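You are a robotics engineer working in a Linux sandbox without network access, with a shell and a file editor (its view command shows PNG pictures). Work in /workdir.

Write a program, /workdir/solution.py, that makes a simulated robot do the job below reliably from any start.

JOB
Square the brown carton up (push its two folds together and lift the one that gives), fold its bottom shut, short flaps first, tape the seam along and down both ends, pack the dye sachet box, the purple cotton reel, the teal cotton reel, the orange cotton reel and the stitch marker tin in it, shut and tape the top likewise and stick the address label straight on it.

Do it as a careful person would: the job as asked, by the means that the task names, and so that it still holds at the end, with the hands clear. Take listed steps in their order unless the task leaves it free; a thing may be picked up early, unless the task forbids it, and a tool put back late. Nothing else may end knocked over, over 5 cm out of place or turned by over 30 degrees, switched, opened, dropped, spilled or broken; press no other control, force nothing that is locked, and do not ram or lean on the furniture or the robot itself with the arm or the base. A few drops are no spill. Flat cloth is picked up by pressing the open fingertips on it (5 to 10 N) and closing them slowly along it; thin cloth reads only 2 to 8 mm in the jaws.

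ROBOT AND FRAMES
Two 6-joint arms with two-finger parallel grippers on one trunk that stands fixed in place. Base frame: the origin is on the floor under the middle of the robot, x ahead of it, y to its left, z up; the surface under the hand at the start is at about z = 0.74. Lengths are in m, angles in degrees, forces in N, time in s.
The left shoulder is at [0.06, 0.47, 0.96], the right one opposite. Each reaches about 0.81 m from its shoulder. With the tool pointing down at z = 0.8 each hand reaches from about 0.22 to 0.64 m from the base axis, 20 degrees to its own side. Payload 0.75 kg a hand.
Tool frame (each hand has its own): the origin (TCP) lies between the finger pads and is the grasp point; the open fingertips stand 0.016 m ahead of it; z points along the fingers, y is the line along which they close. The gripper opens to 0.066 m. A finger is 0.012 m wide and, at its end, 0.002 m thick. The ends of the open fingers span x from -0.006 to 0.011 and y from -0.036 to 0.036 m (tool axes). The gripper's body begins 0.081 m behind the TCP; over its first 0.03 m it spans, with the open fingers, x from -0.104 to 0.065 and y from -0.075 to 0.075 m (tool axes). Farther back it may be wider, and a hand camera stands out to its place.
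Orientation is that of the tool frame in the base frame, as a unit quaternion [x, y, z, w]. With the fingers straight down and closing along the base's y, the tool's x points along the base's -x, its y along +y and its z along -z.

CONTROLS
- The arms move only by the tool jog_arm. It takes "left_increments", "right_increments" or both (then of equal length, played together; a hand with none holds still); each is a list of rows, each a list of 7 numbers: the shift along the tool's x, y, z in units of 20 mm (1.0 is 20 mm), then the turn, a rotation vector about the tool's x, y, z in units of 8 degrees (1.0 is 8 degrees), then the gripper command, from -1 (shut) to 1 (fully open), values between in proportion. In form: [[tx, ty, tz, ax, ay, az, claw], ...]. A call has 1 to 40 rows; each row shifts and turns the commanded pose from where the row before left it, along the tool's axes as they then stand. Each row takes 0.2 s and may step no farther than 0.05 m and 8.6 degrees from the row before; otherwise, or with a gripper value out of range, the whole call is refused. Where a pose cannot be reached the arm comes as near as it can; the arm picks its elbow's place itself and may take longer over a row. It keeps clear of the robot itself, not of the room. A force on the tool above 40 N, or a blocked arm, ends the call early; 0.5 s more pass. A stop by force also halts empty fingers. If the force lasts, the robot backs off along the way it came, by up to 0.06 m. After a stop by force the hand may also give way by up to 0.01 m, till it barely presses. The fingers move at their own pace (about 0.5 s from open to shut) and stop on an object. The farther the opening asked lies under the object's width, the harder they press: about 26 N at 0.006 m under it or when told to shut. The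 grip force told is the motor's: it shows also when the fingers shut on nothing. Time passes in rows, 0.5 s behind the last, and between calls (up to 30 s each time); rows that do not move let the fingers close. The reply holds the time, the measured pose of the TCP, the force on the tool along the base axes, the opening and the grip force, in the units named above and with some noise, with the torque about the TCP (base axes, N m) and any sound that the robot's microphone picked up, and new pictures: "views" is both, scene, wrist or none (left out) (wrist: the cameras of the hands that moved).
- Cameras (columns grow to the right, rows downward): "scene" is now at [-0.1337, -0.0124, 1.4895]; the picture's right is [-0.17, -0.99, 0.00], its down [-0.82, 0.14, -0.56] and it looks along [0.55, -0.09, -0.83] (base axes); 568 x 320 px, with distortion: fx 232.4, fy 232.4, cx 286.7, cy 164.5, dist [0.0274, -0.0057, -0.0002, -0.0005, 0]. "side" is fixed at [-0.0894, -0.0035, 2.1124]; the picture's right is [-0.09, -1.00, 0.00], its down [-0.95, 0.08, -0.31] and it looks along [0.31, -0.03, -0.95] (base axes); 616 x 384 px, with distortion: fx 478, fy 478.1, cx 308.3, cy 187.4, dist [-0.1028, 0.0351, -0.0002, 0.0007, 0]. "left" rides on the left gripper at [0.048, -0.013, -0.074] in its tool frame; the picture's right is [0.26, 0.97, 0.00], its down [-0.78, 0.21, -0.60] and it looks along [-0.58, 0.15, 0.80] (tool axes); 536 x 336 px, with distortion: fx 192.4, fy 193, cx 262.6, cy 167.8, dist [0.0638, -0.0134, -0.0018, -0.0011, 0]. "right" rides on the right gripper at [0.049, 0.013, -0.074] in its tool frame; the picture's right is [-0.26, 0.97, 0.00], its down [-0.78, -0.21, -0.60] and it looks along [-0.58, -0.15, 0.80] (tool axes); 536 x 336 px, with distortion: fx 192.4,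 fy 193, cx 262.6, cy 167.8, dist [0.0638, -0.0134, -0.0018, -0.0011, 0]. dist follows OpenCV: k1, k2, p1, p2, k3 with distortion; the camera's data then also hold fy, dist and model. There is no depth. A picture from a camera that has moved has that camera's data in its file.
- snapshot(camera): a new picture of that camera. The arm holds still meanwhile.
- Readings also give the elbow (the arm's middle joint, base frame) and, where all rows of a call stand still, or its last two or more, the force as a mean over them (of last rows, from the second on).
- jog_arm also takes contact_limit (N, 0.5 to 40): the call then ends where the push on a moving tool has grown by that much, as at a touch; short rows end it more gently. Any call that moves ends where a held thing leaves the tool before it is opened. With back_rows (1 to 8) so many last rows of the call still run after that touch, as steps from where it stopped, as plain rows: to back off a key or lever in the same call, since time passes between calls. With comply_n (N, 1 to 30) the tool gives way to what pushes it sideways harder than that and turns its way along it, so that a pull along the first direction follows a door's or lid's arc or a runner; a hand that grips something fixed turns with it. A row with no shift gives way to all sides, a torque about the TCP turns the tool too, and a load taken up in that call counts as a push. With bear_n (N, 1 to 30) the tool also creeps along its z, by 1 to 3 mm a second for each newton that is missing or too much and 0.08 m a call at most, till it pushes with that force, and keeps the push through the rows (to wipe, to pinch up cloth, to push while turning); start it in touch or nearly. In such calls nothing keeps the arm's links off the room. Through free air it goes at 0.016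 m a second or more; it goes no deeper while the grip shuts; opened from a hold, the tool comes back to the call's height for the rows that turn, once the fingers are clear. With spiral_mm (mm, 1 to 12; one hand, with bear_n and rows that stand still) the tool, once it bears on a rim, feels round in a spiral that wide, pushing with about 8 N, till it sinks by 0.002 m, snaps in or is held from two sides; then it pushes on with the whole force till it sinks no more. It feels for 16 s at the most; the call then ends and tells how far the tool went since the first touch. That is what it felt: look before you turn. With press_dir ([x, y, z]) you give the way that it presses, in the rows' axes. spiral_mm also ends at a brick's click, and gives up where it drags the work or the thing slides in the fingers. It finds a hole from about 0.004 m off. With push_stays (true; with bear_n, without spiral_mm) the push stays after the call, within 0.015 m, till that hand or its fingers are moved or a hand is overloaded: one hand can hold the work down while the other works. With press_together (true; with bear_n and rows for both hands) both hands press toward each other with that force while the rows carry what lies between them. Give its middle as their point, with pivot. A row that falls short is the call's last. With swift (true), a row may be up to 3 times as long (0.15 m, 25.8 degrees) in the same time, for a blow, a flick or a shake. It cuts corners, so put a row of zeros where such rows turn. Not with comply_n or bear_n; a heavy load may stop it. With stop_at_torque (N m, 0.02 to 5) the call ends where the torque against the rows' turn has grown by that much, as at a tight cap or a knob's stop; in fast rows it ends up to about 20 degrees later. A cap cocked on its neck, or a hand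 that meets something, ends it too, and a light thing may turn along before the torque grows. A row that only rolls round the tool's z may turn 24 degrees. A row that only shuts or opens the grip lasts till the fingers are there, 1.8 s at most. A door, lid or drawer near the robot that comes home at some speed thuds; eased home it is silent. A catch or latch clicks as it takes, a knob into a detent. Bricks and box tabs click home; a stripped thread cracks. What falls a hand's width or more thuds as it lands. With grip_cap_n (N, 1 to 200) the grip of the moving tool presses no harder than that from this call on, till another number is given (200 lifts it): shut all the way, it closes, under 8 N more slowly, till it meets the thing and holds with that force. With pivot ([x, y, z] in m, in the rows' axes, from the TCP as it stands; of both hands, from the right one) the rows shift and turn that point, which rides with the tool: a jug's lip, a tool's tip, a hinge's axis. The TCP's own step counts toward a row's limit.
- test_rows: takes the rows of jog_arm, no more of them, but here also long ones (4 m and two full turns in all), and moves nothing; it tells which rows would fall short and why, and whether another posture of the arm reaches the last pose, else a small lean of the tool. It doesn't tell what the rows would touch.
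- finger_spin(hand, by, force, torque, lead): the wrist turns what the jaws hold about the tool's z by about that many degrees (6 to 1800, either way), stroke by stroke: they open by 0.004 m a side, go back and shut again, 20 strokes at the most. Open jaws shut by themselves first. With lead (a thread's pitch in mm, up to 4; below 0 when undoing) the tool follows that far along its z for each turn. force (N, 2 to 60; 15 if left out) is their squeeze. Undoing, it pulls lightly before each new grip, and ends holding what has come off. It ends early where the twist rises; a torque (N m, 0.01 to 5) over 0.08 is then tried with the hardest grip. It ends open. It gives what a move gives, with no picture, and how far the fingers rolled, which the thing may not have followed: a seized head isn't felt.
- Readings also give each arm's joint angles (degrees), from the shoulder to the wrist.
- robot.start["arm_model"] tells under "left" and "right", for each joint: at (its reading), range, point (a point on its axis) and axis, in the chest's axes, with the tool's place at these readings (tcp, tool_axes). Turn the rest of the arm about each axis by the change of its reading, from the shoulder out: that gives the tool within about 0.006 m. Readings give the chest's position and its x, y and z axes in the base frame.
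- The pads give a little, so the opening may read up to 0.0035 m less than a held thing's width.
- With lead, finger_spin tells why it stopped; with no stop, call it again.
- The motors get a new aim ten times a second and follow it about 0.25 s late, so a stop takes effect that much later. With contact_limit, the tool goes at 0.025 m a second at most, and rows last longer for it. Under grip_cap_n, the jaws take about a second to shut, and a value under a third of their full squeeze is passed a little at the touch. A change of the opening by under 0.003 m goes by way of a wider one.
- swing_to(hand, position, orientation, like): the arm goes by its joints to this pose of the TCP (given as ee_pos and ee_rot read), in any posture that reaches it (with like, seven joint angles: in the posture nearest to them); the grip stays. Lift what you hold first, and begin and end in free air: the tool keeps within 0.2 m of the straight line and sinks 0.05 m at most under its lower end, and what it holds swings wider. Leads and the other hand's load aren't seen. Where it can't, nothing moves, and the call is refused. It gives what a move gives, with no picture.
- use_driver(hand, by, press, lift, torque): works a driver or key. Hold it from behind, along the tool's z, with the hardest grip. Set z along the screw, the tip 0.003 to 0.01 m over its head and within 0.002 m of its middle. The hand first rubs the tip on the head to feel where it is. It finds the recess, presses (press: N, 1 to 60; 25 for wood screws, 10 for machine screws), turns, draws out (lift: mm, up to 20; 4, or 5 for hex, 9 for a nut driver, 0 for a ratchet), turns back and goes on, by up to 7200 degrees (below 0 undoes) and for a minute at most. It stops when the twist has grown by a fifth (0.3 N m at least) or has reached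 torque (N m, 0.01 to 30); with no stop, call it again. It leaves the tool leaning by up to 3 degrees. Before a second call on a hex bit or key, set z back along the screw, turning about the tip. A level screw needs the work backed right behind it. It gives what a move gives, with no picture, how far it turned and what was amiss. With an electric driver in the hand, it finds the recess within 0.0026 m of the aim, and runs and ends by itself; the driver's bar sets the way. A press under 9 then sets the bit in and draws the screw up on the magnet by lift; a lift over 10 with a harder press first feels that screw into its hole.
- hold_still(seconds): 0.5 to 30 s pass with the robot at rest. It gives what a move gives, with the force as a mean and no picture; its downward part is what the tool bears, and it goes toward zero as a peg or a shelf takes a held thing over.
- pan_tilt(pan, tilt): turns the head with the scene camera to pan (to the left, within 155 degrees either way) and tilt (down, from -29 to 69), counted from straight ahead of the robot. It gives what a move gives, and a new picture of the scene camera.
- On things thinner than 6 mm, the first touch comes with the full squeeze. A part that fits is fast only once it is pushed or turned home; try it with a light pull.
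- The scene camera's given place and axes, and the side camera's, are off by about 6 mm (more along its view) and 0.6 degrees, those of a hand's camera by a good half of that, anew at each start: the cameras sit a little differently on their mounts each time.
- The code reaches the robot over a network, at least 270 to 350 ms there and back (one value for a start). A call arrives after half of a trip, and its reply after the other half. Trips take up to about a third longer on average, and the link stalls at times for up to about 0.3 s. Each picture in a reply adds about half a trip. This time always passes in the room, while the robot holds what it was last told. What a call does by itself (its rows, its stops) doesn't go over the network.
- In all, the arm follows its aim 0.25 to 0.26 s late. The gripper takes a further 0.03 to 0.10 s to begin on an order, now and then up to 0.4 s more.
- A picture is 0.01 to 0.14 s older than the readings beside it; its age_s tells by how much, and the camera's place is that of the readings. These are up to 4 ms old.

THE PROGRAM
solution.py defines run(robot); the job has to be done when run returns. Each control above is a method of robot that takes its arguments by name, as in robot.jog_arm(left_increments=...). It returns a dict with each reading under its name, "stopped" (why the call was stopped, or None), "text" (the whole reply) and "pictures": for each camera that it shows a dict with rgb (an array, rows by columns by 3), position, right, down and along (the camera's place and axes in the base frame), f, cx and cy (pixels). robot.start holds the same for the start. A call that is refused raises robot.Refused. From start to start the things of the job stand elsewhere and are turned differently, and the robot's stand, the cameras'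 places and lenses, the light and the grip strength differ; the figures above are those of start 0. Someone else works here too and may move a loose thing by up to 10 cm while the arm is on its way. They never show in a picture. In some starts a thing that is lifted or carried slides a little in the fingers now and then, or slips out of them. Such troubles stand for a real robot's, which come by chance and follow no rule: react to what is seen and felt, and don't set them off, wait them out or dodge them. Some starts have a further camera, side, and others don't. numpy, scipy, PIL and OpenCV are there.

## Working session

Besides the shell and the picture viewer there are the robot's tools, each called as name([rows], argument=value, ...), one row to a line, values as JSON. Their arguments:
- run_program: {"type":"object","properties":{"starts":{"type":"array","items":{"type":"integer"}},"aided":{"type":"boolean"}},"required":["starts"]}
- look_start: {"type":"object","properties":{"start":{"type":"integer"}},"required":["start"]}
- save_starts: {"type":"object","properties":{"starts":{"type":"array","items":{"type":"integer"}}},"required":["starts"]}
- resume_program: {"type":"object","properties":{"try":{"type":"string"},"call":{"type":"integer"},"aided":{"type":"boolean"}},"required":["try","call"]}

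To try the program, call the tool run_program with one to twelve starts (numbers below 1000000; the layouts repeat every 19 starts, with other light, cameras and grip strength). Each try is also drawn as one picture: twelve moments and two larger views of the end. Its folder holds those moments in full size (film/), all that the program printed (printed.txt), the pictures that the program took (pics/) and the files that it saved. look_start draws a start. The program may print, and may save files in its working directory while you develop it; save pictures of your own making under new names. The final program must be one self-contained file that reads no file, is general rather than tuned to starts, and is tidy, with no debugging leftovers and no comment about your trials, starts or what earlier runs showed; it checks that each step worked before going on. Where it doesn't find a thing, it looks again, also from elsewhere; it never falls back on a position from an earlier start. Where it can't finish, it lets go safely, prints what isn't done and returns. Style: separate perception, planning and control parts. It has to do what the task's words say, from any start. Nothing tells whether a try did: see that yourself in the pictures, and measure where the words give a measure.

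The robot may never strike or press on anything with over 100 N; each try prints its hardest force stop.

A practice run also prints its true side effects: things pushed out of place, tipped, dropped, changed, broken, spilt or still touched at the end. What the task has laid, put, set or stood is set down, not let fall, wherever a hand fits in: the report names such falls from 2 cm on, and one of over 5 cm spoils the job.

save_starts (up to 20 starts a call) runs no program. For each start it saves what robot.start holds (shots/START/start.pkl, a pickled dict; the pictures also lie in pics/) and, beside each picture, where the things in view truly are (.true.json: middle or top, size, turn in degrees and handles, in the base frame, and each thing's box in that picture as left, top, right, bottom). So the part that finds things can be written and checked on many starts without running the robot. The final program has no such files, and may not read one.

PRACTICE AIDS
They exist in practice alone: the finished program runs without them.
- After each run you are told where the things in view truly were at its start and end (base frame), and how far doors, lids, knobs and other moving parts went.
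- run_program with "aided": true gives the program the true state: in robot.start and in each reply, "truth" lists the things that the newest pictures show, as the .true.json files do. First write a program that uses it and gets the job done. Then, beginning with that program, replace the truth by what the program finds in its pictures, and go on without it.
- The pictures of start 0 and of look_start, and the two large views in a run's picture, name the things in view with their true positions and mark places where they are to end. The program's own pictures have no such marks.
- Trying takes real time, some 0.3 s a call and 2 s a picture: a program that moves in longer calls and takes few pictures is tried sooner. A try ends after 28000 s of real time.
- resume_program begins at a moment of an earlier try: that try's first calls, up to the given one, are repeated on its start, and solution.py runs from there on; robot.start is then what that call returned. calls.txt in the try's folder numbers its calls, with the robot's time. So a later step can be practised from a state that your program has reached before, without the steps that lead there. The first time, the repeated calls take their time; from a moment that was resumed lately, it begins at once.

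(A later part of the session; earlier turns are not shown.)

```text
truly, at the end (base frame, m): brown carton middle [0.398, -0.051, 0.792], turned -33.0 degrees; dye sachet box middle [0.317, -0.127, 0.761], turned -121.0 degrees; brown carton inside top [0.356, -0.115, 0.748], turned -33.0 degrees; purple cotton reel middle [0.352, -0.167, 0.767], turned -150.0 degrees; teal cotton reel middle [0.385, -0.117, 0.767], turned -82.0 degrees; orange cotton reel middle [0.368, -0.069, 0.766], turned 9.0 degrees; stitch marker tin middle [0.374, -0.093, 0.801], turned 101.0 degrees; address label middle [0.377, -0.088, 0.845], turned -121.0 degrees; red tape gun middle [0.472, -0.607, 0.769], turned 0.0 degrees
truly, parts that move: brown carton front top flap turns from 90 (shut) to 0 (open) degrees: 0 at the start, -71.1 to 90.7 on the way, 90.7 at the end; brown carton back top flap turns from 90 (shut) to 0 (open) degrees: 0 at the start, -76.8 to 90.7 on the way, 90.4 at the end; brown carton left top flap turns from 90 (shut) to 0 (open) degrees: 0 at the start, 0 to 172 on the way, 103.6 at the end; brown carton back wall turns from 90 (shut) to 0 (open) degrees: 178 at the start, 45 to 178 on the way, 92.5 at the end; brown carton left wall turns from 90 (shut) to 0 (open) degrees: 2 at the start, 2 to 135 on the way, 87.5 at the end; brown carton front bottom flap turns from 90 (shut) to 0 (open) degrees: 0 at the start, -0.5 to 90.7 on the way, 90.1 at the end; brown carton left bottom flap turns from 90 (shut) to 0 (open) degrees: 0 at the start, 0 to 172 on the way, 89.8 at the end; brown carton back bottom flap turns from 90 (shut) to 0 (open) degrees: 0 at the start, 0 to 90.7 on the way, 90.1 at the end
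Trying again: stopped in row 16 (right hand): the held thing left the tool.
The tape gun has slipped from the fingers.
Trying again: the tape gun is not where it was.
Trying again: the stitch marker tin is not where it was.

start 214: the program ran to its end; ended at 857 s after 362 calls; force stops 0; side effects: none; picture: runs/108_start214/film.png
truly, at the start (base frame, m): brown carton middle [0.266, -0.26, 0.742], turned -83.0 degrees; dye sachet box middle [0.286, 0.185, 0.755], turned -95.0 degrees; brown carton inside top [0.222, -0.266, 0.818], turned -83.0 degrees; purple cotton reel middle [0.216, -0.069, 0.761], turned -74.0 degrees; teal cotton reel middle [0.415, -0.072, 0.761], turned 74.0 degrees; orange cotton reel middle [0.32, -0.032, 0.761], turned -102.0 degrees; stitch marker tin middle [0.341, 0.087, 0.753], turned 126.0 degrees; address label middle [0.45, 0.11, 0.815], turned -65.0 degrees; brown carton back top flap middle [0.373, -0.398, 0.751], turned to 0.0 degrees (shut 90.0, open 0.0); brown carton front top flap middle [0.354, -0.249, 0.742], turned to 0.0 degrees (shut 90.0, open 0.0); brown carton back wall middle [0.285, -0.409, 0.751], turned to 178.0 degrees (shut 90.0, open 0.0); brown carton left top flap middle [0.346, -0.215, 0.748], turned to 0.0 degrees (shut 90.0, open 0.0); leaflet middle [0.602, -0.318, 0.873], turned -91.0 degrees; brown carton left wall middle [0.261, -0.225, 0.748], turned to 2.0 degrees (shut 90.0, open 0.0); brown carton back bottom flap middle [0.197, -0.42, 0.751], turned to 0.0 degrees (shut 90.0, open 0.0); brown carton front bottom flap middle [0.178, -0.272, 0.742], turned to 0.0 degrees (shut 90.0, open 0.0)
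truly, at the end (base frame, m): brown carton middle [0.358, -0.063, 0.895], turned -84.0 degrees; dye sachet box middle [0.286, 0.185, 0.755], turned -95.0 degrees; brown carton inside top [0.402, -0.058, 0.819], turned -84.0 degrees; purple cotton reel middle [0.392, 0.215, 0.761], turned 62.0 degrees; teal cotton reel middle [0.569, 0.217, 0.761], turned 45.0 degrees; orange cotton reel middle [0.464, 0.233, 0.761], turned -117.0 degrees; stitch marker tin middle [0.233, 0.237, 0.753], turned -55.0 degrees; address label middle [0.45, 0.11, 0.815], turned -65.0 degrees; brown carton left top flap middle [0.262, 0.036, 0.818], turned to 1.3 degrees (shut 90.0, open 0.0); brown carton right top flap middle [0.285, -0.186, 0.819], turned to -0.0 degrees (shut 90.0, open 0.0); brown carton left wall middle [0.346, 0.045, 0.818], turned to 87.4 degrees (shut 90.0, open 0.0); brown carton front top flap middle [0.27, -0.072, 0.894], turned to 1.6 degrees (shut 90.0, open 0.0); brown carton right wall middle [0.37, -0.177, 0.818], turned to 87.4 degrees (shut 90.0, open 0.0); brown carton left bottom flap middle [0.389, 0.012, 0.82], turned to 101.6 degrees (shut 90.0, open 0.0); brown carton front bottom flap middle [0.408, -0.057, 0.857], turned to 90.5 degrees (shut 90.0, open 0.0); brown carton back top flap middle [0.27, -0.078, 0.743], turned to 1.2 degrees (shut 90.0, open 0.0)
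truly, parts that move: brown carton back top flap turns from 90 (shut) to 0 (open) degrees: 0 at the start, 0 to 1.6 on the way, 1.2 at the end; brown carton front top flap turns from 90 (shut) to 0 (open) degrees: 0 at the start, -1.3 to 3.4 on the way, 1.6 at the end; brown carton back wall turns from 90 (shut) to 0 (open) degrees: 178 at the start, 45 to 178 on the way, 92.6 at the end; brown carton left top flap turns from 90 (shut) to 0 (open) degrees: 0 at the start, 0 to 1.3 on the way, 1.3 at the end; brown carton left wall turns from 90 (shut) to 0 (open) degrees: 2 at the start, 2 to 135 on the way, 87.4 at the end; brown carton back bottom flap turns from 90 (shut) to 0 (open) degrees: 0 at the start, 0 to 90.7 on the way, 90.4 at the end; brown carton front bottom flap turns from 90 (shut) to 0 (open) degrees: 0 at the start, 0 to 90.7 on the way, 90.5 at the end; brown carton left bottom flap turns from 90 (shut) to 0 (open) degrees: 0 at the start, 0 to 172 on the way, 101.6 at the end
Trying again: a pose was out of reach.
Trying again: the carton is not where it was.
Trying again: the carton is not where it was.
Trying again: the carton is not where it was.
Trying again: the carton is not where it was.
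Trying again: the long flaps did not stay open.

start 216: the program ran to its end; ended at 1136 s after 485 calls; force stops 0; side effects: none; picture: runs/108_start216/film.png
truly, at the start (base frame, m): brown carton middle [0.384, -0.147, 0.742], turned -87.0 degrees; dye sachet box middle [0.479, 0.086, 0.755], turned 13.0 degrees; brown carton inside top [0.339, -0.15, 0.818], turned -87.0 degrees; purple cotton reel middle [0.435, 0.207, 0.761], turned 22.0 degrees; teal cotton reel middle [0.33, 0.345, 0.761], turned 56.0 degrees; orange cotton reel middle [0.286, 0.041, 0.761], turned -88.0 degrees; stitch marker tin middle [0.408, 0.306, 0.753], turned 84.0 degrees; address label middle [0.528, 0.201, 0.815], turned -90.0 degrees; brown carton left bottom flap middle [0.297, -0.117, 0.748], turned to 0.0 degrees (shut 90.0, open 0.0); brown carton left wall middle [0.381, -0.112, 0.748], turned to 2.0 degrees (shut 90.0, open 0.0); brown carton front bottom flap middle [0.295, -0.152, 0.742], turned to 0.0 degrees (shut 90.0, open 0.0); brown carton left top flap middle [0.466, -0.107, 0.748], turned to 0.0 degrees (shut 90.0, open 0.0); brown carton front top flap middle [0.472, -0.142, 0.742], turned to 0.0 degrees (shut 90.0, open 0.0); brown carton back wall middle [0.392, -0.297, 0.751], turned to 178.0 degrees (shut 90.0, open 0.0); brown carton back bottom flap middle [0.304, -0.302, 0.751], turned to 0.0 degrees (shut 90.0, open 0.0); brown carton back top flap middle [0.481, -0.292, 0.751], turned to 0.0 degrees (shut 90.0, open 0.0)
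truly, at the end (base frame, m): brown carton middle [0.399, -0.046, 0.792], turned -33.0 degrees; dye sachet box middle [0.32, -0.125, 0.761], turned -122.0 degrees; brown carton inside top [0.358, -0.111, 0.748], turned -33.0 degrees; purple cotton reel middle [0.356, -0.164, 0.767], turned -102.0 degrees; teal cotton reel middle [0.387, -0.111, 0.767], turned 167.0 degrees; orange cotton reel middle [0.369, -0.061, 0.766], turned 48.0 degrees; stitch marker tin middle [0.375, -0.09, 0.801], turned 140.0 degrees; address label middle [0.374, -0.088, 0.845], turned -122.0 degrees; red tape gun middle [0.423, -0.532, 0.769], turned 12.0 degrees
truly, parts that move: brown carton left bottom flap turns from 90 (shut) to 0 (open) degrees: 0 at the start, 0 to 172 on the way, 89.7 at the end; brown carton left wall turns from 90 (shut) to 0 (open) degrees: 2 at the start, 2 to 135 on the way, 87.4 at the end; brown carton front bottom flap turns from 90 (shut) to 0 (open) degrees: 0 at the start, -1.3 to 90.7 on the way, 90.1 at the end; brown carton left top flap turns from 90 (shut) to 0 (open) degrees: 0 at the start, 0 to 172 on the way, 104 at the end; brown carton front top flap turns from 90 (shut) to 0 (open) degrees: 0 at the start, -73.7 to 90.7 on the way, 90.7 at the end; brown carton back wall turns from 90 (shut) to 0 (open) degrees: 178 at the start, 45 to 178 on the way, 92.6 at the end; brown carton back bottom flap turns from 90 (shut) to 0 (open) degrees: 0 at the start, 0 to 90.7 on the way, 90.1 at the end; brown carton back top flap turns from 90 (shut) to 0 (open) degrees: 0 at the start, -77.9 to 90.7 on the way, 90.5 at the end
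Trying again: the orange cotton reel is not where it was.

start 219: the program ran to its end; ended at 794 s after 336 calls; force stops 0; side effects: none; picture: runs/108_start219/film.png
truly, at the start (base frame, m): brown carton middle [0.392, -0.195, 0.742], turned -90.0 degrees; dye sachet box middle [0.415, 0.146, 0.755], turned -175.0 degrees; brown carton inside top [0.347, -0.195, 0.818], turned -90.0 degrees; purple cotton reel middle [0.404, 0.007, 0.761], turned 70.0 degrees; teal cotton reel middle [0.302, 0.127, 0.761], turned -179.0 degrees; orange cotton reel middle [0.474, 0.215, 0.761], turned 111.0 degrees; stitch marker tin middle [0.329, 0.013, 0.753], turned 103.0 degrees; address label middle [0.512, 0.08, 0.815], turned -90.0 degrees; label feeder middle [0.538, 0.08, 0.777], turned -90.0 degrees; brown carton left bottom flap middle [0.307, -0.16, 0.748], turned to 0.0 degrees (shut 90.0, open 0.0); brown carton front bottom flap middle [0.303, -0.195, 0.742], turned to 0.0 degrees (shut 90.0, open 0.0); brown carton left wall middle [0.392, -0.16, 0.748], turned to 2.0 degrees (shut 90.0, open 0.0); brown carton left top flap middle [0.477, -0.16, 0.748], turned to 0.0 degrees (shut 90.0, open 0.0); brown carton back bottom flap middle [0.303, -0.345, 0.751], turned to 0.0 degrees (shut 90.0, open 0.0); brown carton front top flap middle [0.481, -0.195, 0.742], turned to 0.0 degrees (shut 90.0, open 0.0); brown carton back wall middle [0.392, -0.345, 0.751], turned to 178.0 degrees (shut 90.0, open 0.0)
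truly, at the end (base frame, m): brown carton middle [0.381, -0.001, 0.792], turned -89.0 degrees; dye sachet box middle [0.383, 0.201, 0.755], turned 91.0 degrees; brown carton inside top [0.305, -0.002, 0.748], turned -89.0 degrees; purple cotton reel middle [0.548, 0.203, 0.761], turned 40.0 degrees; teal cotton reel middle [0.594, 0.282, 0.761], turned -134.0 degrees; orange cotton reel middle [0.474, 0.215, 0.761], turned 111.0 degrees; stitch marker tin middle [0.519, 0.282, 0.753], turned 134.0 degrees; address label middle [0.512, 0.08, 0.815], turned -90.0 degrees; brown carton left top flap middle [0.303, 0.107, 0.877], turned to 0.0 degrees (shut 90.0, open 0.0); brown carton left wall middle [0.303, 0.107, 0.792], turned to 87.4 degrees (shut 90.0, open 0.0); brown carton back top flap middle [0.204, -0.01, 0.873], turned to -39.0 degrees (shut 90.0, open 0.0); brown carton left bottom flap middle [0.305, 0.069, 0.753], turned to 100.5 degrees (shut 90.0, open 0.0); brown carton back wall middle [0.228, -0.01, 0.792], turned to 92.6 degrees (shut 90.0, open 0.0); brown carton front top flap middle [0.405, 0.0, 0.873], turned to -38.8 degrees (shut 90.0, open 0.0); brown carton back bottom flap middle [0.266, -0.009, 0.742], turned to 90.4 degrees (shut 90.0, open 0.0); brown carton front bottom flap middle [0.343, -0.001, 0.742], turned to 90.5 degrees (shut 90.0, open 0.0)
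truly, parts that move: brown carton left bottom flap turns from 90 (shut) to 0 (open) degrees: 0 at the start, 0 to 172 on the way, 100.5 at the end; brown carton front bottom flap turns from 90 (shut) to 0 (open) degrees: 0 at the start, 0 to 90.7 on the way, 90.5 at the end; brown carton left wall turns from 90 (shut) to 0 (open) degrees: 2 at the start, 2 to 135 on the way, 87.4 at the end; brown carton left top flap turns from 90 (shut) to 0 (open) degrees: 0 at the start, 0 to 0 on the way, 0 at the end; brown carton back bottom flap turns from 90 (shut) to 0 (open) degrees: 0 at the start, 0 to 90.7 on the way, 90.4 at the end; brown carton front top flap turns from 90 (shut) to 0 (open) degrees: 0 at the start, -78.6 to 1.5 on the way, -38.8 at the end; brown carton back wall turns from 90 (shut) to 0 (open) degrees: 178 at the start, 45 to 178 on the way, 92.6 at the end; brown carton back top flap turns from 90 (shut) to 0 (open) degrees: 0 at the start, -79 to 1.4 on the way, -39 at the end
Trying again: stopped in row 21 (right hand): the held thing left the tool.
The tape gun has slipped from the fingers.
Trying again: the right hand cannot grasp the tape gun.
Trying again: the right hand cannot grasp the tape gun.
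Trying again: the right hand cannot grasp the tape gun.
Trying again: the left hand cannot get at the dye sachet box.
Trying again: the left hand cannot get at the dye sachet box.
Trying again: the left hand cannot get at the dye sachet box.
Trying again: the left hand cannot get at the dye sachet box.
Trying again: the left hand cannot get at the dye sachet box.

start 220: the program ran to its end; ended at 1140 s after 471 calls; force stops 0; side effects: none; picture: runs/108_start220/film.png
truly, at the start (base frame, m): brown carton middle [0.362, -0.177, 0.742], turned -84.0 degrees; dye sachet box middle [0.53, 0.242, 0.755], turned -79.0 degrees; brown carton inside top [0.318, -0.182, 0.818], turned -84.0 degrees; purple cotton reel middle [0.271, 0.013, 0.761], turned 67.0 degrees; teal cotton reel middle [0.408, 0.294, 0.761], turned -114.0 degrees; orange cotton reel middle [0.369, 0.082, 0.761], turned -10.0 degrees; stitch marker tin middle [0.37, 0.161, 0.753], turned -8.0 degrees; address label middle [0.484, 0.098, 0.815], turned -108.0 degrees; label feeder middle [0.509, 0.09, 0.777], turned -108.0 degrees; brown carton left wall middle [0.358, -0.142, 0.748], turned to 2.0 degrees (shut 90.0, open 0.0); brown carton left top flap middle [0.442, -0.133, 0.748], turned to 0.0 degrees (shut 90.0, open 0.0); brown carton front top flap middle [0.45, -0.167, 0.742], turned to 0.0 degrees (shut 90.0, open 0.0); brown carton left bottom flap middle [0.274, -0.152, 0.748], turned to 0.0 degrees (shut 90.0, open 0.0); brown carton front bottom flap middle [0.274, -0.187, 0.742], turned to 0.0 degrees (shut 90.0, open 0.0); brown carton back wall middle [0.379, -0.326, 0.751], turned to 178.0 degrees (shut 90.0, open 0.0); leaflet middle [0.607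, -0.228, 0.873], turned -84.0 degrees
truly, at the end (base frame, m): brown carton middle [0.393, -0.016, 0.792], turned -42.0 degrees; dye sachet box middle [0.301, -0.082, 0.761], turned -131.0 degrees; brown carton inside top [0.341, -0.072, 0.748], turned -42.0 degrees; purple cotton reel middle [0.33, -0.125, 0.767], turned 10.0 degrees; orange cotton reel middle [0.359, -0.022, 0.767], turned 55.0 degrees; stitch marker tin middle [0.363, -0.05, 0.801], turned 86.0 degrees; address label middle [0.361, -0.05, 0.845], turned -132.0 degrees; red tape gun middle [0.447, -0.573, 0.769], turned 16.0 degrees
truly, parts that move: brown carton left wall turns from 90 (shut) to 0 (open) degrees: 2 at the start, 2 to 135 on the way, 87.5 at the end; brown carton left top flap turns from 90 (shut) to 0 (open) degrees: 0 at the start, 0 to 172 on the way, 103.8 at the end; brown carton front top flap turns from 90 (shut) to 0 (open) degrees: 0 at the start, -79.5 to 90.7 on the way, 90.7 at the end; brown carton left bottom flap turns from 90 (shut) to 0 (open) degrees: 0 at the start, 0 to 172 on the way, 89.8 at the end; brown carton front bottom flap turns from 90 (shut) to 0 (open) degrees: 0 at the start, -1.4 to 90.7 on the way, 90.1 at the end; brown carton back wall turns from 90 (shut) to 0 (open) degrees: 178 at the start, 45 to 178 on the way, 92.5 at the end; brown carton back top flap turns from 90 (shut) to 0 (open) degrees: 0 at the start, -78 to 90.7 on the way, 90.4 at the end; brown carton back bottom flap turns from 90 (shut) to 0 (open) degrees: 0 at the start, 0 to 90.7 on the way, 90.1 at the end
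Trying again: the dye sachet box is not where it was.

start 221: the program ran to its end; ended at 1814 s after 745 calls; force stops 1, the hardest at 40 N; side effects: none; picture: runs/108_start221/film.png
truly, at the start (base frame, m): brown carton middle [0.35, -0.147, 0.742], turned -78.0 degrees; dye sachet box middle [0.258, 0.274, 0.755], turned 161.0 degrees; brown carton inside top [0.306, -0.156, 0.818], turned -78.0 degrees; purple cotton reel middle [0.383, 0.226, 0.761], turned -56.0 degrees; teal cotton reel middle [0.248, 0.042, 0.761], turned -80.0 degrees; orange cotton reel middle [0.39, 0.015, 0.761], turned 96.0 degrees; stitch marker tin middle [0.363, 0.102, 0.753], turned -30.0 degrees; address label middle [0.484, 0.084, 0.815], turned -96.0 degrees; brown carton left wall middle [0.343, -0.113, 0.748], turned to 2.0 degrees (shut 90.0, open 0.0); brown carton left bottom flap middle [0.26, -0.13, 0.748], turned to 0.0 degrees (shut 90.0, open 0.0); brown carton front bottom flap middle [0.263, -0.165, 0.742], turned to 0.0 degrees (shut 90.0, open 0.0); brown carton back wall middle [0.38, -0.294, 0.751], turned to 178.0 degrees (shut 90.0, open 0.0); brown carton left top flap middle [0.426, -0.096, 0.748], turned to 0.0 degrees (shut 90.0, open 0.0); brown carton back bottom flap middle [0.293, -0.312, 0.751], turned to 0.0 degrees (shut 90.0, open 0.0); brown carton front top flap middle [0.437, -0.129, 0.742], turned to 0.0 degrees (shut 90.0, open 0.0); brown carton back top flap middle [0.467, -0.276, 0.751], turned to 0.0 degrees (shut 90.0, open 0.0)
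truly, at the end (base frame, m): brown carton middle [0.401, -0.043, 0.792], turned -37.0 degrees; dye sachet box middle [0.315, -0.112, 0.762], turned -136.0 degrees; brown carton inside top [0.355, -0.104, 0.748], turned -37.0 degrees; purple cotton reel middle [0.34, -0.152, 0.765], turned -112.0 degrees; teal cotton reel middle [0.381, -0.109, 0.767], turned 102.0 degrees; orange cotton reel middle [0.368, -0.054, 0.767], turned -91.0 degrees; stitch marker tin middle [0.361, -0.077, 0.801], turned 25.0 degrees; address label middle [0.378, -0.081, 0.845], turned -126.0 degrees; red tape gun middle [0.365, -0.554, 0.769], turned -2.0 degrees
truly, parts that move: brown carton left wall turns from 90 (shut) to 0 (open) degrees: 2 at the start, 2 to 135 on the way, 87.4 at the end; brown carton left bottom flap turns from 90 (shut) to 0 (open) degrees: 0 at the start, 0 to 172 on the way, 89.7 at the end; brown carton front bottom flap turns from 90 (shut) to 0 (open) degrees: 0 at the start, 0 to 90.7 on the way, 90.1 at the end; brown carton back wall turns from 90 (shut) to 0 (open) degrees: 178 at the start, 45 to 178 on the way, 92.6 at the end; brown carton left top flap turns from 90 (shut) to 0 (open) degrees: 0 at the start, 0 to 172 on the way, 104.6 at the end; brown carton back bottom flap turns from 90 (shut) to 0 (open) degrees: 0 at the start, 0 to 90.7 on the way, 90.1 at the end; brown carton front top flap turns from 90 (shut) to 0 (open) degrees: 0 at the start, -75.9 to 90.8 on the way, 90.7 at the end; brown carton back top flap turns from 90 (shut) to 0 (open) degrees: 0 at the start, -78.8 to 90.7 on the way, 90.4 at the end
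Trying again: the tape does not run along the seam and down both ends.
Trying again: the tape does not run along the seam and down both ends.
Trying again: the right arm cannot reach [0.14 0.1  0.93].
Trying again: the right arm cannot reach [0.13 0.11 0.93].
Trying again: stopped in row 13 (right hand): the force on the tool passed its limit at 40 N (the readings are from after the stop).

start 222: the program ran to its end; ended at 738 s after 326 calls; force stops 0; side effects: none; picture: runs/108_start222/film.png
truly, at the start (base frame, m): brown carton middle [0.336, -0.261, 0.742], turned -90.0 degrees; dye sachet box middle [0.304, 0.121, 0.755], turned 20.0 degrees; brown carton inside top [0.291, -0.261, 0.818], turned -90.0 degrees; purple cotton reel middle [0.333, -0.08, 0.761], turned 81.0 degrees; teal cotton reel middle [0.295, 0.229, 0.761], turned -146.0 degrees; orange cotton reel middle [0.408, 0.098, 0.761], turned 88.0 degrees; stitch marker tin middle [0.255, -0.018, 0.753], turned -139.0 degrees; address label middle [0.476, -0.028, 0.815], turned -83.0 degrees; brown carton left wall middle [0.336, -0.226, 0.748], turned to 2.0 degrees (shut 90.0, open 0.0); brown carton left top flap middle [0.421, -0.226, 0.748], turned to 0.0 degrees (shut 90.0, open 0.0); brown carton left bottom flap middle [0.251, -0.225, 0.748], turned to 0.0 degrees (shut 90.0, open 0.0); brown carton front top flap middle [0.424, -0.261, 0.742], turned to 0.0 degrees (shut 90.0, open 0.0); brown carton front bottom flap middle [0.247, -0.26, 0.742], turned to 0.0 degrees (shut 90.0, open 0.0); brown carton back wall middle [0.335, -0.411, 0.751], turned to 178.0 degrees (shut 90.0, open 0.0); brown carton back top flap middle [0.424, -0.411, 0.751],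 turned to 0.0 degrees (shut 90.0, open 0.0); brown carton back bottom flap middle [0.246, -0.41, 0.751], turned to 0.0 degrees (shut 90.0, open 0.0)
truly, at the end (base frame, m): brown carton middle [0.382, 0.003, 0.792], turned -90.0 degrees; dye sachet box middle [0.391, 0.208, 0.755], turned -90.0 degrees; brown carton inside top [0.305, 0.003, 0.748], turned -90.0 degrees; purple cotton reel middle [0.469, 0.204, 0.761], turned 126.0 degrees; teal cotton reel middle [0.295, 0.229, 0.761], turned -146.0 degrees; orange cotton reel middle [0.482, 0.113, 0.761], turned 88.0 degrees; stitch marker tin middle [0.558, 0.203, 0.753], turned -19.0 degrees; address label middle [0.476, -0.028, 0.815], turned -83.0 degrees; brown carton left top flap middle [0.305, 0.111, 0.877], turned to 0.0 degrees (shut 90.0, open 0.0); brown carton left wall middle [0.305, 0.111, 0.792], turned to 87.4 degrees (shut 90.0, open 0.0); brown carton back top flap middle [0.204, -0.004, 0.873], turned to -38.7 degrees (shut 90.0, open 0.0); brown carton front top flap middle [0.405, 0.003, 0.874], turned to -36.7 degrees (shut 90.0, open 0.0); brown carton left bottom flap middle [0.306, 0.074, 0.752], turned to 100.1 degrees (shut 90.0, open 0.0); brown carton back wall middle [0.228, -0.004, 0.792], turned to 92.6 degrees (shut 90.0, open 0.0); brown carton back bottom flap middle [0.266, -0.004, 0.742], turned to 90.4 degrees (shut 90.0, open 0.0); brown carton front bottom flap middle [0.344, 0.003, 0.742], turned to 90.5 degrees (shut 90.0, open 0.0)
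truly, parts that move: brown carton left wall turns from 90 (shut) to 0 (open) degrees: 2 at the start, 2 to 135 on the way, 87.4 at the end; brown carton left top flap turns from 90 (shut) to 0 (open) degrees: 0 at the start, 0 to 0 on the way, 0 at the end; brown carton left bottom flap turns from 90 (shut) to 0 (open) degrees: 0 at the start, 0 to 172 on the way, 100.1 at the end; brown carton front top flap turns from 90 (shut) to 0 (open) degrees: 0 at the start, -75.1 to 2.3 on the way, -36.7 at the end; brown carton front bottom flap turns from 90 (shut) to 0 (open) degrees: 0 at the start, 0 to 90.7 on the way, 90.5 at the end; brown carton back wall turns from 90 (shut) to 0 (open) degrees: 178 at the start, 45 to 178 on the way, 92.6 at the end; brown carton back top flap turns from 90 (shut) to 0 (open) degrees: 0 at the start, -78.7 to 1.1 on the way, -38.7 at the end; brown carton back bottom flap turns from 90 (shut) to 0 (open) degrees: 0 at the start, 0 to 90.7 on the way, 90.4 at the end
Trying again: the left hand cannot get at the dye sachet box.
Trying again: the left hand cannot get at the dye sachet box.
Trying again: the left hand cannot get at the dye sachet box.
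Trying again: the left hand cannot get at the dye sachet box.
Trying again: the left hand cannot get at the dye sachet box.

start 224: the program ran to its end; ended at 1056 s after 457 calls; force stops 1, the hardest at 56 N; side effects: none; picture: runs/108_start224/film.png
truly, at the start (base frame, m): brown carton middle [0.442, -0.045, 0.742], turned -90.0 degrees; dye sachet box middle [0.449, 0.183, 0.755], turned 10.0 degrees; brown carton inside top [0.397, -0.045, 0.818], turned -90.0 degrees; purple cotton reel middle [0.362, 0.306, 0.761], turned -159.0 degrees; teal cotton reel middle [0.337, 0.23, 0.761], turned -80.0 degrees; orange cotton reel middle [0.479, 0.308, 0.761], turned -128.0 degrees; stitch marker tin middle [0.38, 0.399, 0.753], turned 77.0 degrees; address label middle [0.562, 0.23, 0.815], turned -90.0 degrees; label feeder middle [0.588, 0.23, 0.777], turned -90.0 degrees; brown carton left bottom flap middle [0.357, -0.01, 0.748], turned to 0.0 degrees (shut 90.0, open 0.0); brown carton front bottom flap middle [0.353, -0.045, 0.742], turned to 0.0 degrees (shut 90.0, open 0.0); brown carton back bottom flap middle [0.353, -0.195, 0.751], turned to 0.0 degrees (shut 90.0, open 0.0); brown carton left wall middle [0.442, -0.01, 0.748], turned to 2.0 degrees (shut 90.0, open 0.0); brown carton back wall middle [0.442, -0.195, 0.751], turned to 178.0 degrees (shut 90.0, open 0.0); brown carton left top flap middle [0.527, -0.01, 0.748], turned to 0.0 degrees (shut 90.0, open 0.0); brown carton front top flap middle [0.531, -0.045, 0.742], turned to 0.0 degrees (shut 90.0, open 0.0)
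truly, at the end (base frame, m): brown carton middle [0.405, -0.029, 0.792], turned -33.0 degrees; dye sachet box middle [0.324, -0.108, 0.761], turned -124.0 degrees; brown carton inside top [0.363, -0.093, 0.748], turned -33.0 degrees; purple cotton reel middle [0.359, -0.148, 0.767], turned 152.0 degrees; teal cotton reel middle [0.391, -0.098, 0.767], turned -1.0 degrees; orange cotton reel middle [0.372, -0.04, 0.767], turned 6.0 degrees; stitch marker tin middle [0.379, -0.067, 0.801], turned 89.0 degrees; address label middle [0.562, 0.23, 0.815], turned -90.0 degrees; red tape gun middle [0.322, -0.562, 0.769], turned -36.0 degrees; brown carton front top flap middle [0.39, -0.052, 0.87], turned to 45.7 degrees (shut 90.0, open 0.0); brown carton left top flap middle [0.303, -0.053, 0.829], turned to 104.8 degrees (shut 90.0, open 0.0); brown carton left wall middle [0.272, -0.034, 0.792], turned to 87.5 degrees (shut 90.0, open 0.0); brown carton back top flap middle [0.341, -0.138, 0.869], turned to 46.2 degrees (shut 90.0, open 0.0); brown carton left bottom flap middle [0.305, -0.053, 0.746], turned to 89.8 degrees (shut 90.0, open 0.0); brown carton front bottom flap middle [0.384, -0.061, 0.742], turned to 90.1 degrees (shut 90.0, open 0.0); brown carton right top flap middle [0.427, -0.137, 0.829], turned to 104.9 degrees (shut 90.0, open 0.0)
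truly, parts that move: brown carton left bottom flap turns from 90 (shut) to 0 (open) degrees: 0 at the start, 0 to 172 on the way, 89.8 at the end; brown carton front bottom flap turns from 90 (shut) to 0 (open) degrees: 0 at the start, -1.4 to 90.7 on the way, 90.1 at the end; brown carton back bottom flap turns from 90 (shut) to 0 (open) degrees: 0 at the start, 0 to 90.7 on the way, 90.1 at the end; brown carton left wall turns from 90 (shut) to 0 (open) degrees: 2 at the start, 2 to 135 on the way, 87.5 at the end; brown carton back wall turns from 90 (shut) to 0 (open) degrees: 178 at the start, 45 to 178 on the way, 92.5 at the end; brown carton left top flap turns from 90 (shut) to 0 (open) degrees: 0 at the start, -0.5 to 172 on the way, 104.8 at the end; brown carton front top flap turns from 90 (shut) to 0 (open) degrees: 0 at the start, -75.3 to 90.7 on the way, 45.7 at the end; brown carton back top flap turns from 90 (shut) to 0 (open) degrees: 0 at the start, -78.1 to 90.7 on the way, 46.2 at the end
Trying again: stopped in row 5 (left hand): the held thing left the tool.
Trying again: stopped in row 11 (right hand): the held thing left the tool.
The tape gun has slipped from the fingers.
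Trying again: stopped in row 3 (right hand): the force on the tool passed its limit at 56 N (the readings are from after the stop).
The tape gun has slipped from the fingers.
Trying again: the tape gun is not where it was.
Trying again: a pose was out of reach.
Trying again: a pose was out of reach.

start 225: the program ran to its end; ended at 1365 s after 573 calls; force stops 0; side effects: none; picture: runs/108_start225/film.png
truly, at the start (base frame, m): brown carton middle [0.343, -0.254, 0.742], turned -86.0 degrees; dye sachet box middle [0.274, 0.121, 0.755], turned -52.0 degrees; brown carton inside top [0.299, -0.257, 0.818], turned -86.0 degrees; purple cotton reel middle [0.356, -0.051, 0.761], turned 141.0 degrees; teal cotton reel middle [0.42, 0.211, 0.761], turned 5.0 degrees; orange cotton reel middle [0.364, 0.099, 0.761], turned 16.0 degrees; stitch marker tin middle [0.263, -0.082, 0.753], turned 171.0 degrees; address label middle [0.525, -0.014, 0.815], turned -74.0 degrees; leaflet middle [0.61, -0.329, 0.873], turned -86.0 degrees; brown carton left wall middle [0.341, -0.219, 0.748], turned to 2.0 degrees (shut 90.0, open 0.0); brown carton left top flap middle [0.426, -0.213, 0.748], turned to 0.0 degrees (shut 90.0, open 0.0); brown carton front top flap middle [0.432, -0.248, 0.742], turned to 0.0 degrees (shut 90.0, open 0.0); brown carton back wall middle [0.353, -0.404, 0.751], turned to 178.0 degrees (shut 90.0, open 0.0); brown carton back top flap middle [0.442, -0.398, 0.751], turned to 0.0 degrees (shut 90.0, open 0.0); brown carton left bottom flap middle [0.256, -0.225, 0.748], turned to 0.0 degrees (shut 90.0, open 0.0); brown carton front bottom flap middle [0.255, -0.26, 0.742], turned to 0.0 degrees (shut 90.0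, open 0.0)
truly, at the end (base frame, m): brown carton middle [0.282, -0.162, 0.866], turned -43.0 degrees; dye sachet box middle [0.479, 0.167, 0.755], turned 46.0 degrees; brown carton inside top [0.334, -0.106, 0.911], turned -43.0 degrees; purple cotton reel middle [0.57, 0.135, 0.761], turned 170.0 degrees; teal cotton reel middle [0.42, 0.211, 0.761], turned 5.0 degrees; orange cotton reel middle [0.569, 0.222, 0.761], turned 31.0 degrees; stitch marker tin middle [0.329, 0.194, 0.753], turned -99.0 degrees; address label middle [0.525, -0.014, 0.815], turned -74.0 degrees; brown carton right wall middle [0.419, -0.185, 0.866], turned to 87.4 degrees (shut 90.0, open 0.0); brown carton right bottom flap middle [0.392, -0.158, 0.904], turned to 103.6 degrees (shut 90.0, open 0.0); brown carton left wall middle [0.255, -0.032, 0.866], turned to 87.4 degrees (shut 90.0, open 0.0); brown carton left bottom flap middle [0.281, -0.059, 0.904], turned to 103.4 degrees (shut 90.0, open 0.0); brown carton front bottom flap middle [0.308, -0.134, 0.917], turned to 90.5 degrees (shut 90.0, open 0.0); brown carton back bottom flap middle [0.366, -0.082, 0.917], turned to 90.6 degrees (shut 90.0, open 0.0); brown carton right top flap middle [0.418, -0.185, 0.782], turned to -0.0 degrees (shut 90.0, open 0.0); brown carton left top flap middle [0.255, -0.032, 0.782], turned to 0.0 degrees (shut 90.0, open 0.0)
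truly, parts that move: brown carton left wall turns from 90 (shut) to 0 (open) degrees: 2 at the start, 2 to 135 on the way, 87.4 at the end; brown carton left top flap turns from 90 (shut) to 0 (open) degrees: 0 at the start, 0 to 0 on the way, 0 at the end; brown carton front top flap turns from 90 (shut) to 0 (open) degrees: 0 at the start, -0.6 to 3.5 on the way, 1.5 at the end; brown carton back wall turns from 90 (shut) to 0 (open) degrees: 178 at the start, 45 to 178 on the way, 92.6 at the end; brown carton back top flap turns from 90 (shut) to 0 (open) degrees: 0 at the start, 0 to 1.8 on the way, 0.5 at the end; brown carton left bottom flap turns from 90 (shut) to 0 (open) degrees: 0 at the start, 0 to 172 on the way, 103.4 at the end; brown carton front bottom flap turns from 90 (shut) to 0 (open) degrees: 0 at the start, -0.8 to 90.7 on the way, 90.5 at the end; brown carton back bottom flap turns from 90 (shut) to 0 (open) degrees: 0 at the start, 0 to 90.7 on the way, 90.6 at the end
Trying again: the tape does not run along the seam and down both ends.
Trying again: the tape does not run along the seam and down both ends.
Trying again: the tape does not run along the seam and down both ends.
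Trying again: the tape does not run along the seam and down both ends.
Trying again: the tape does not run along the seam and down both ends.
```

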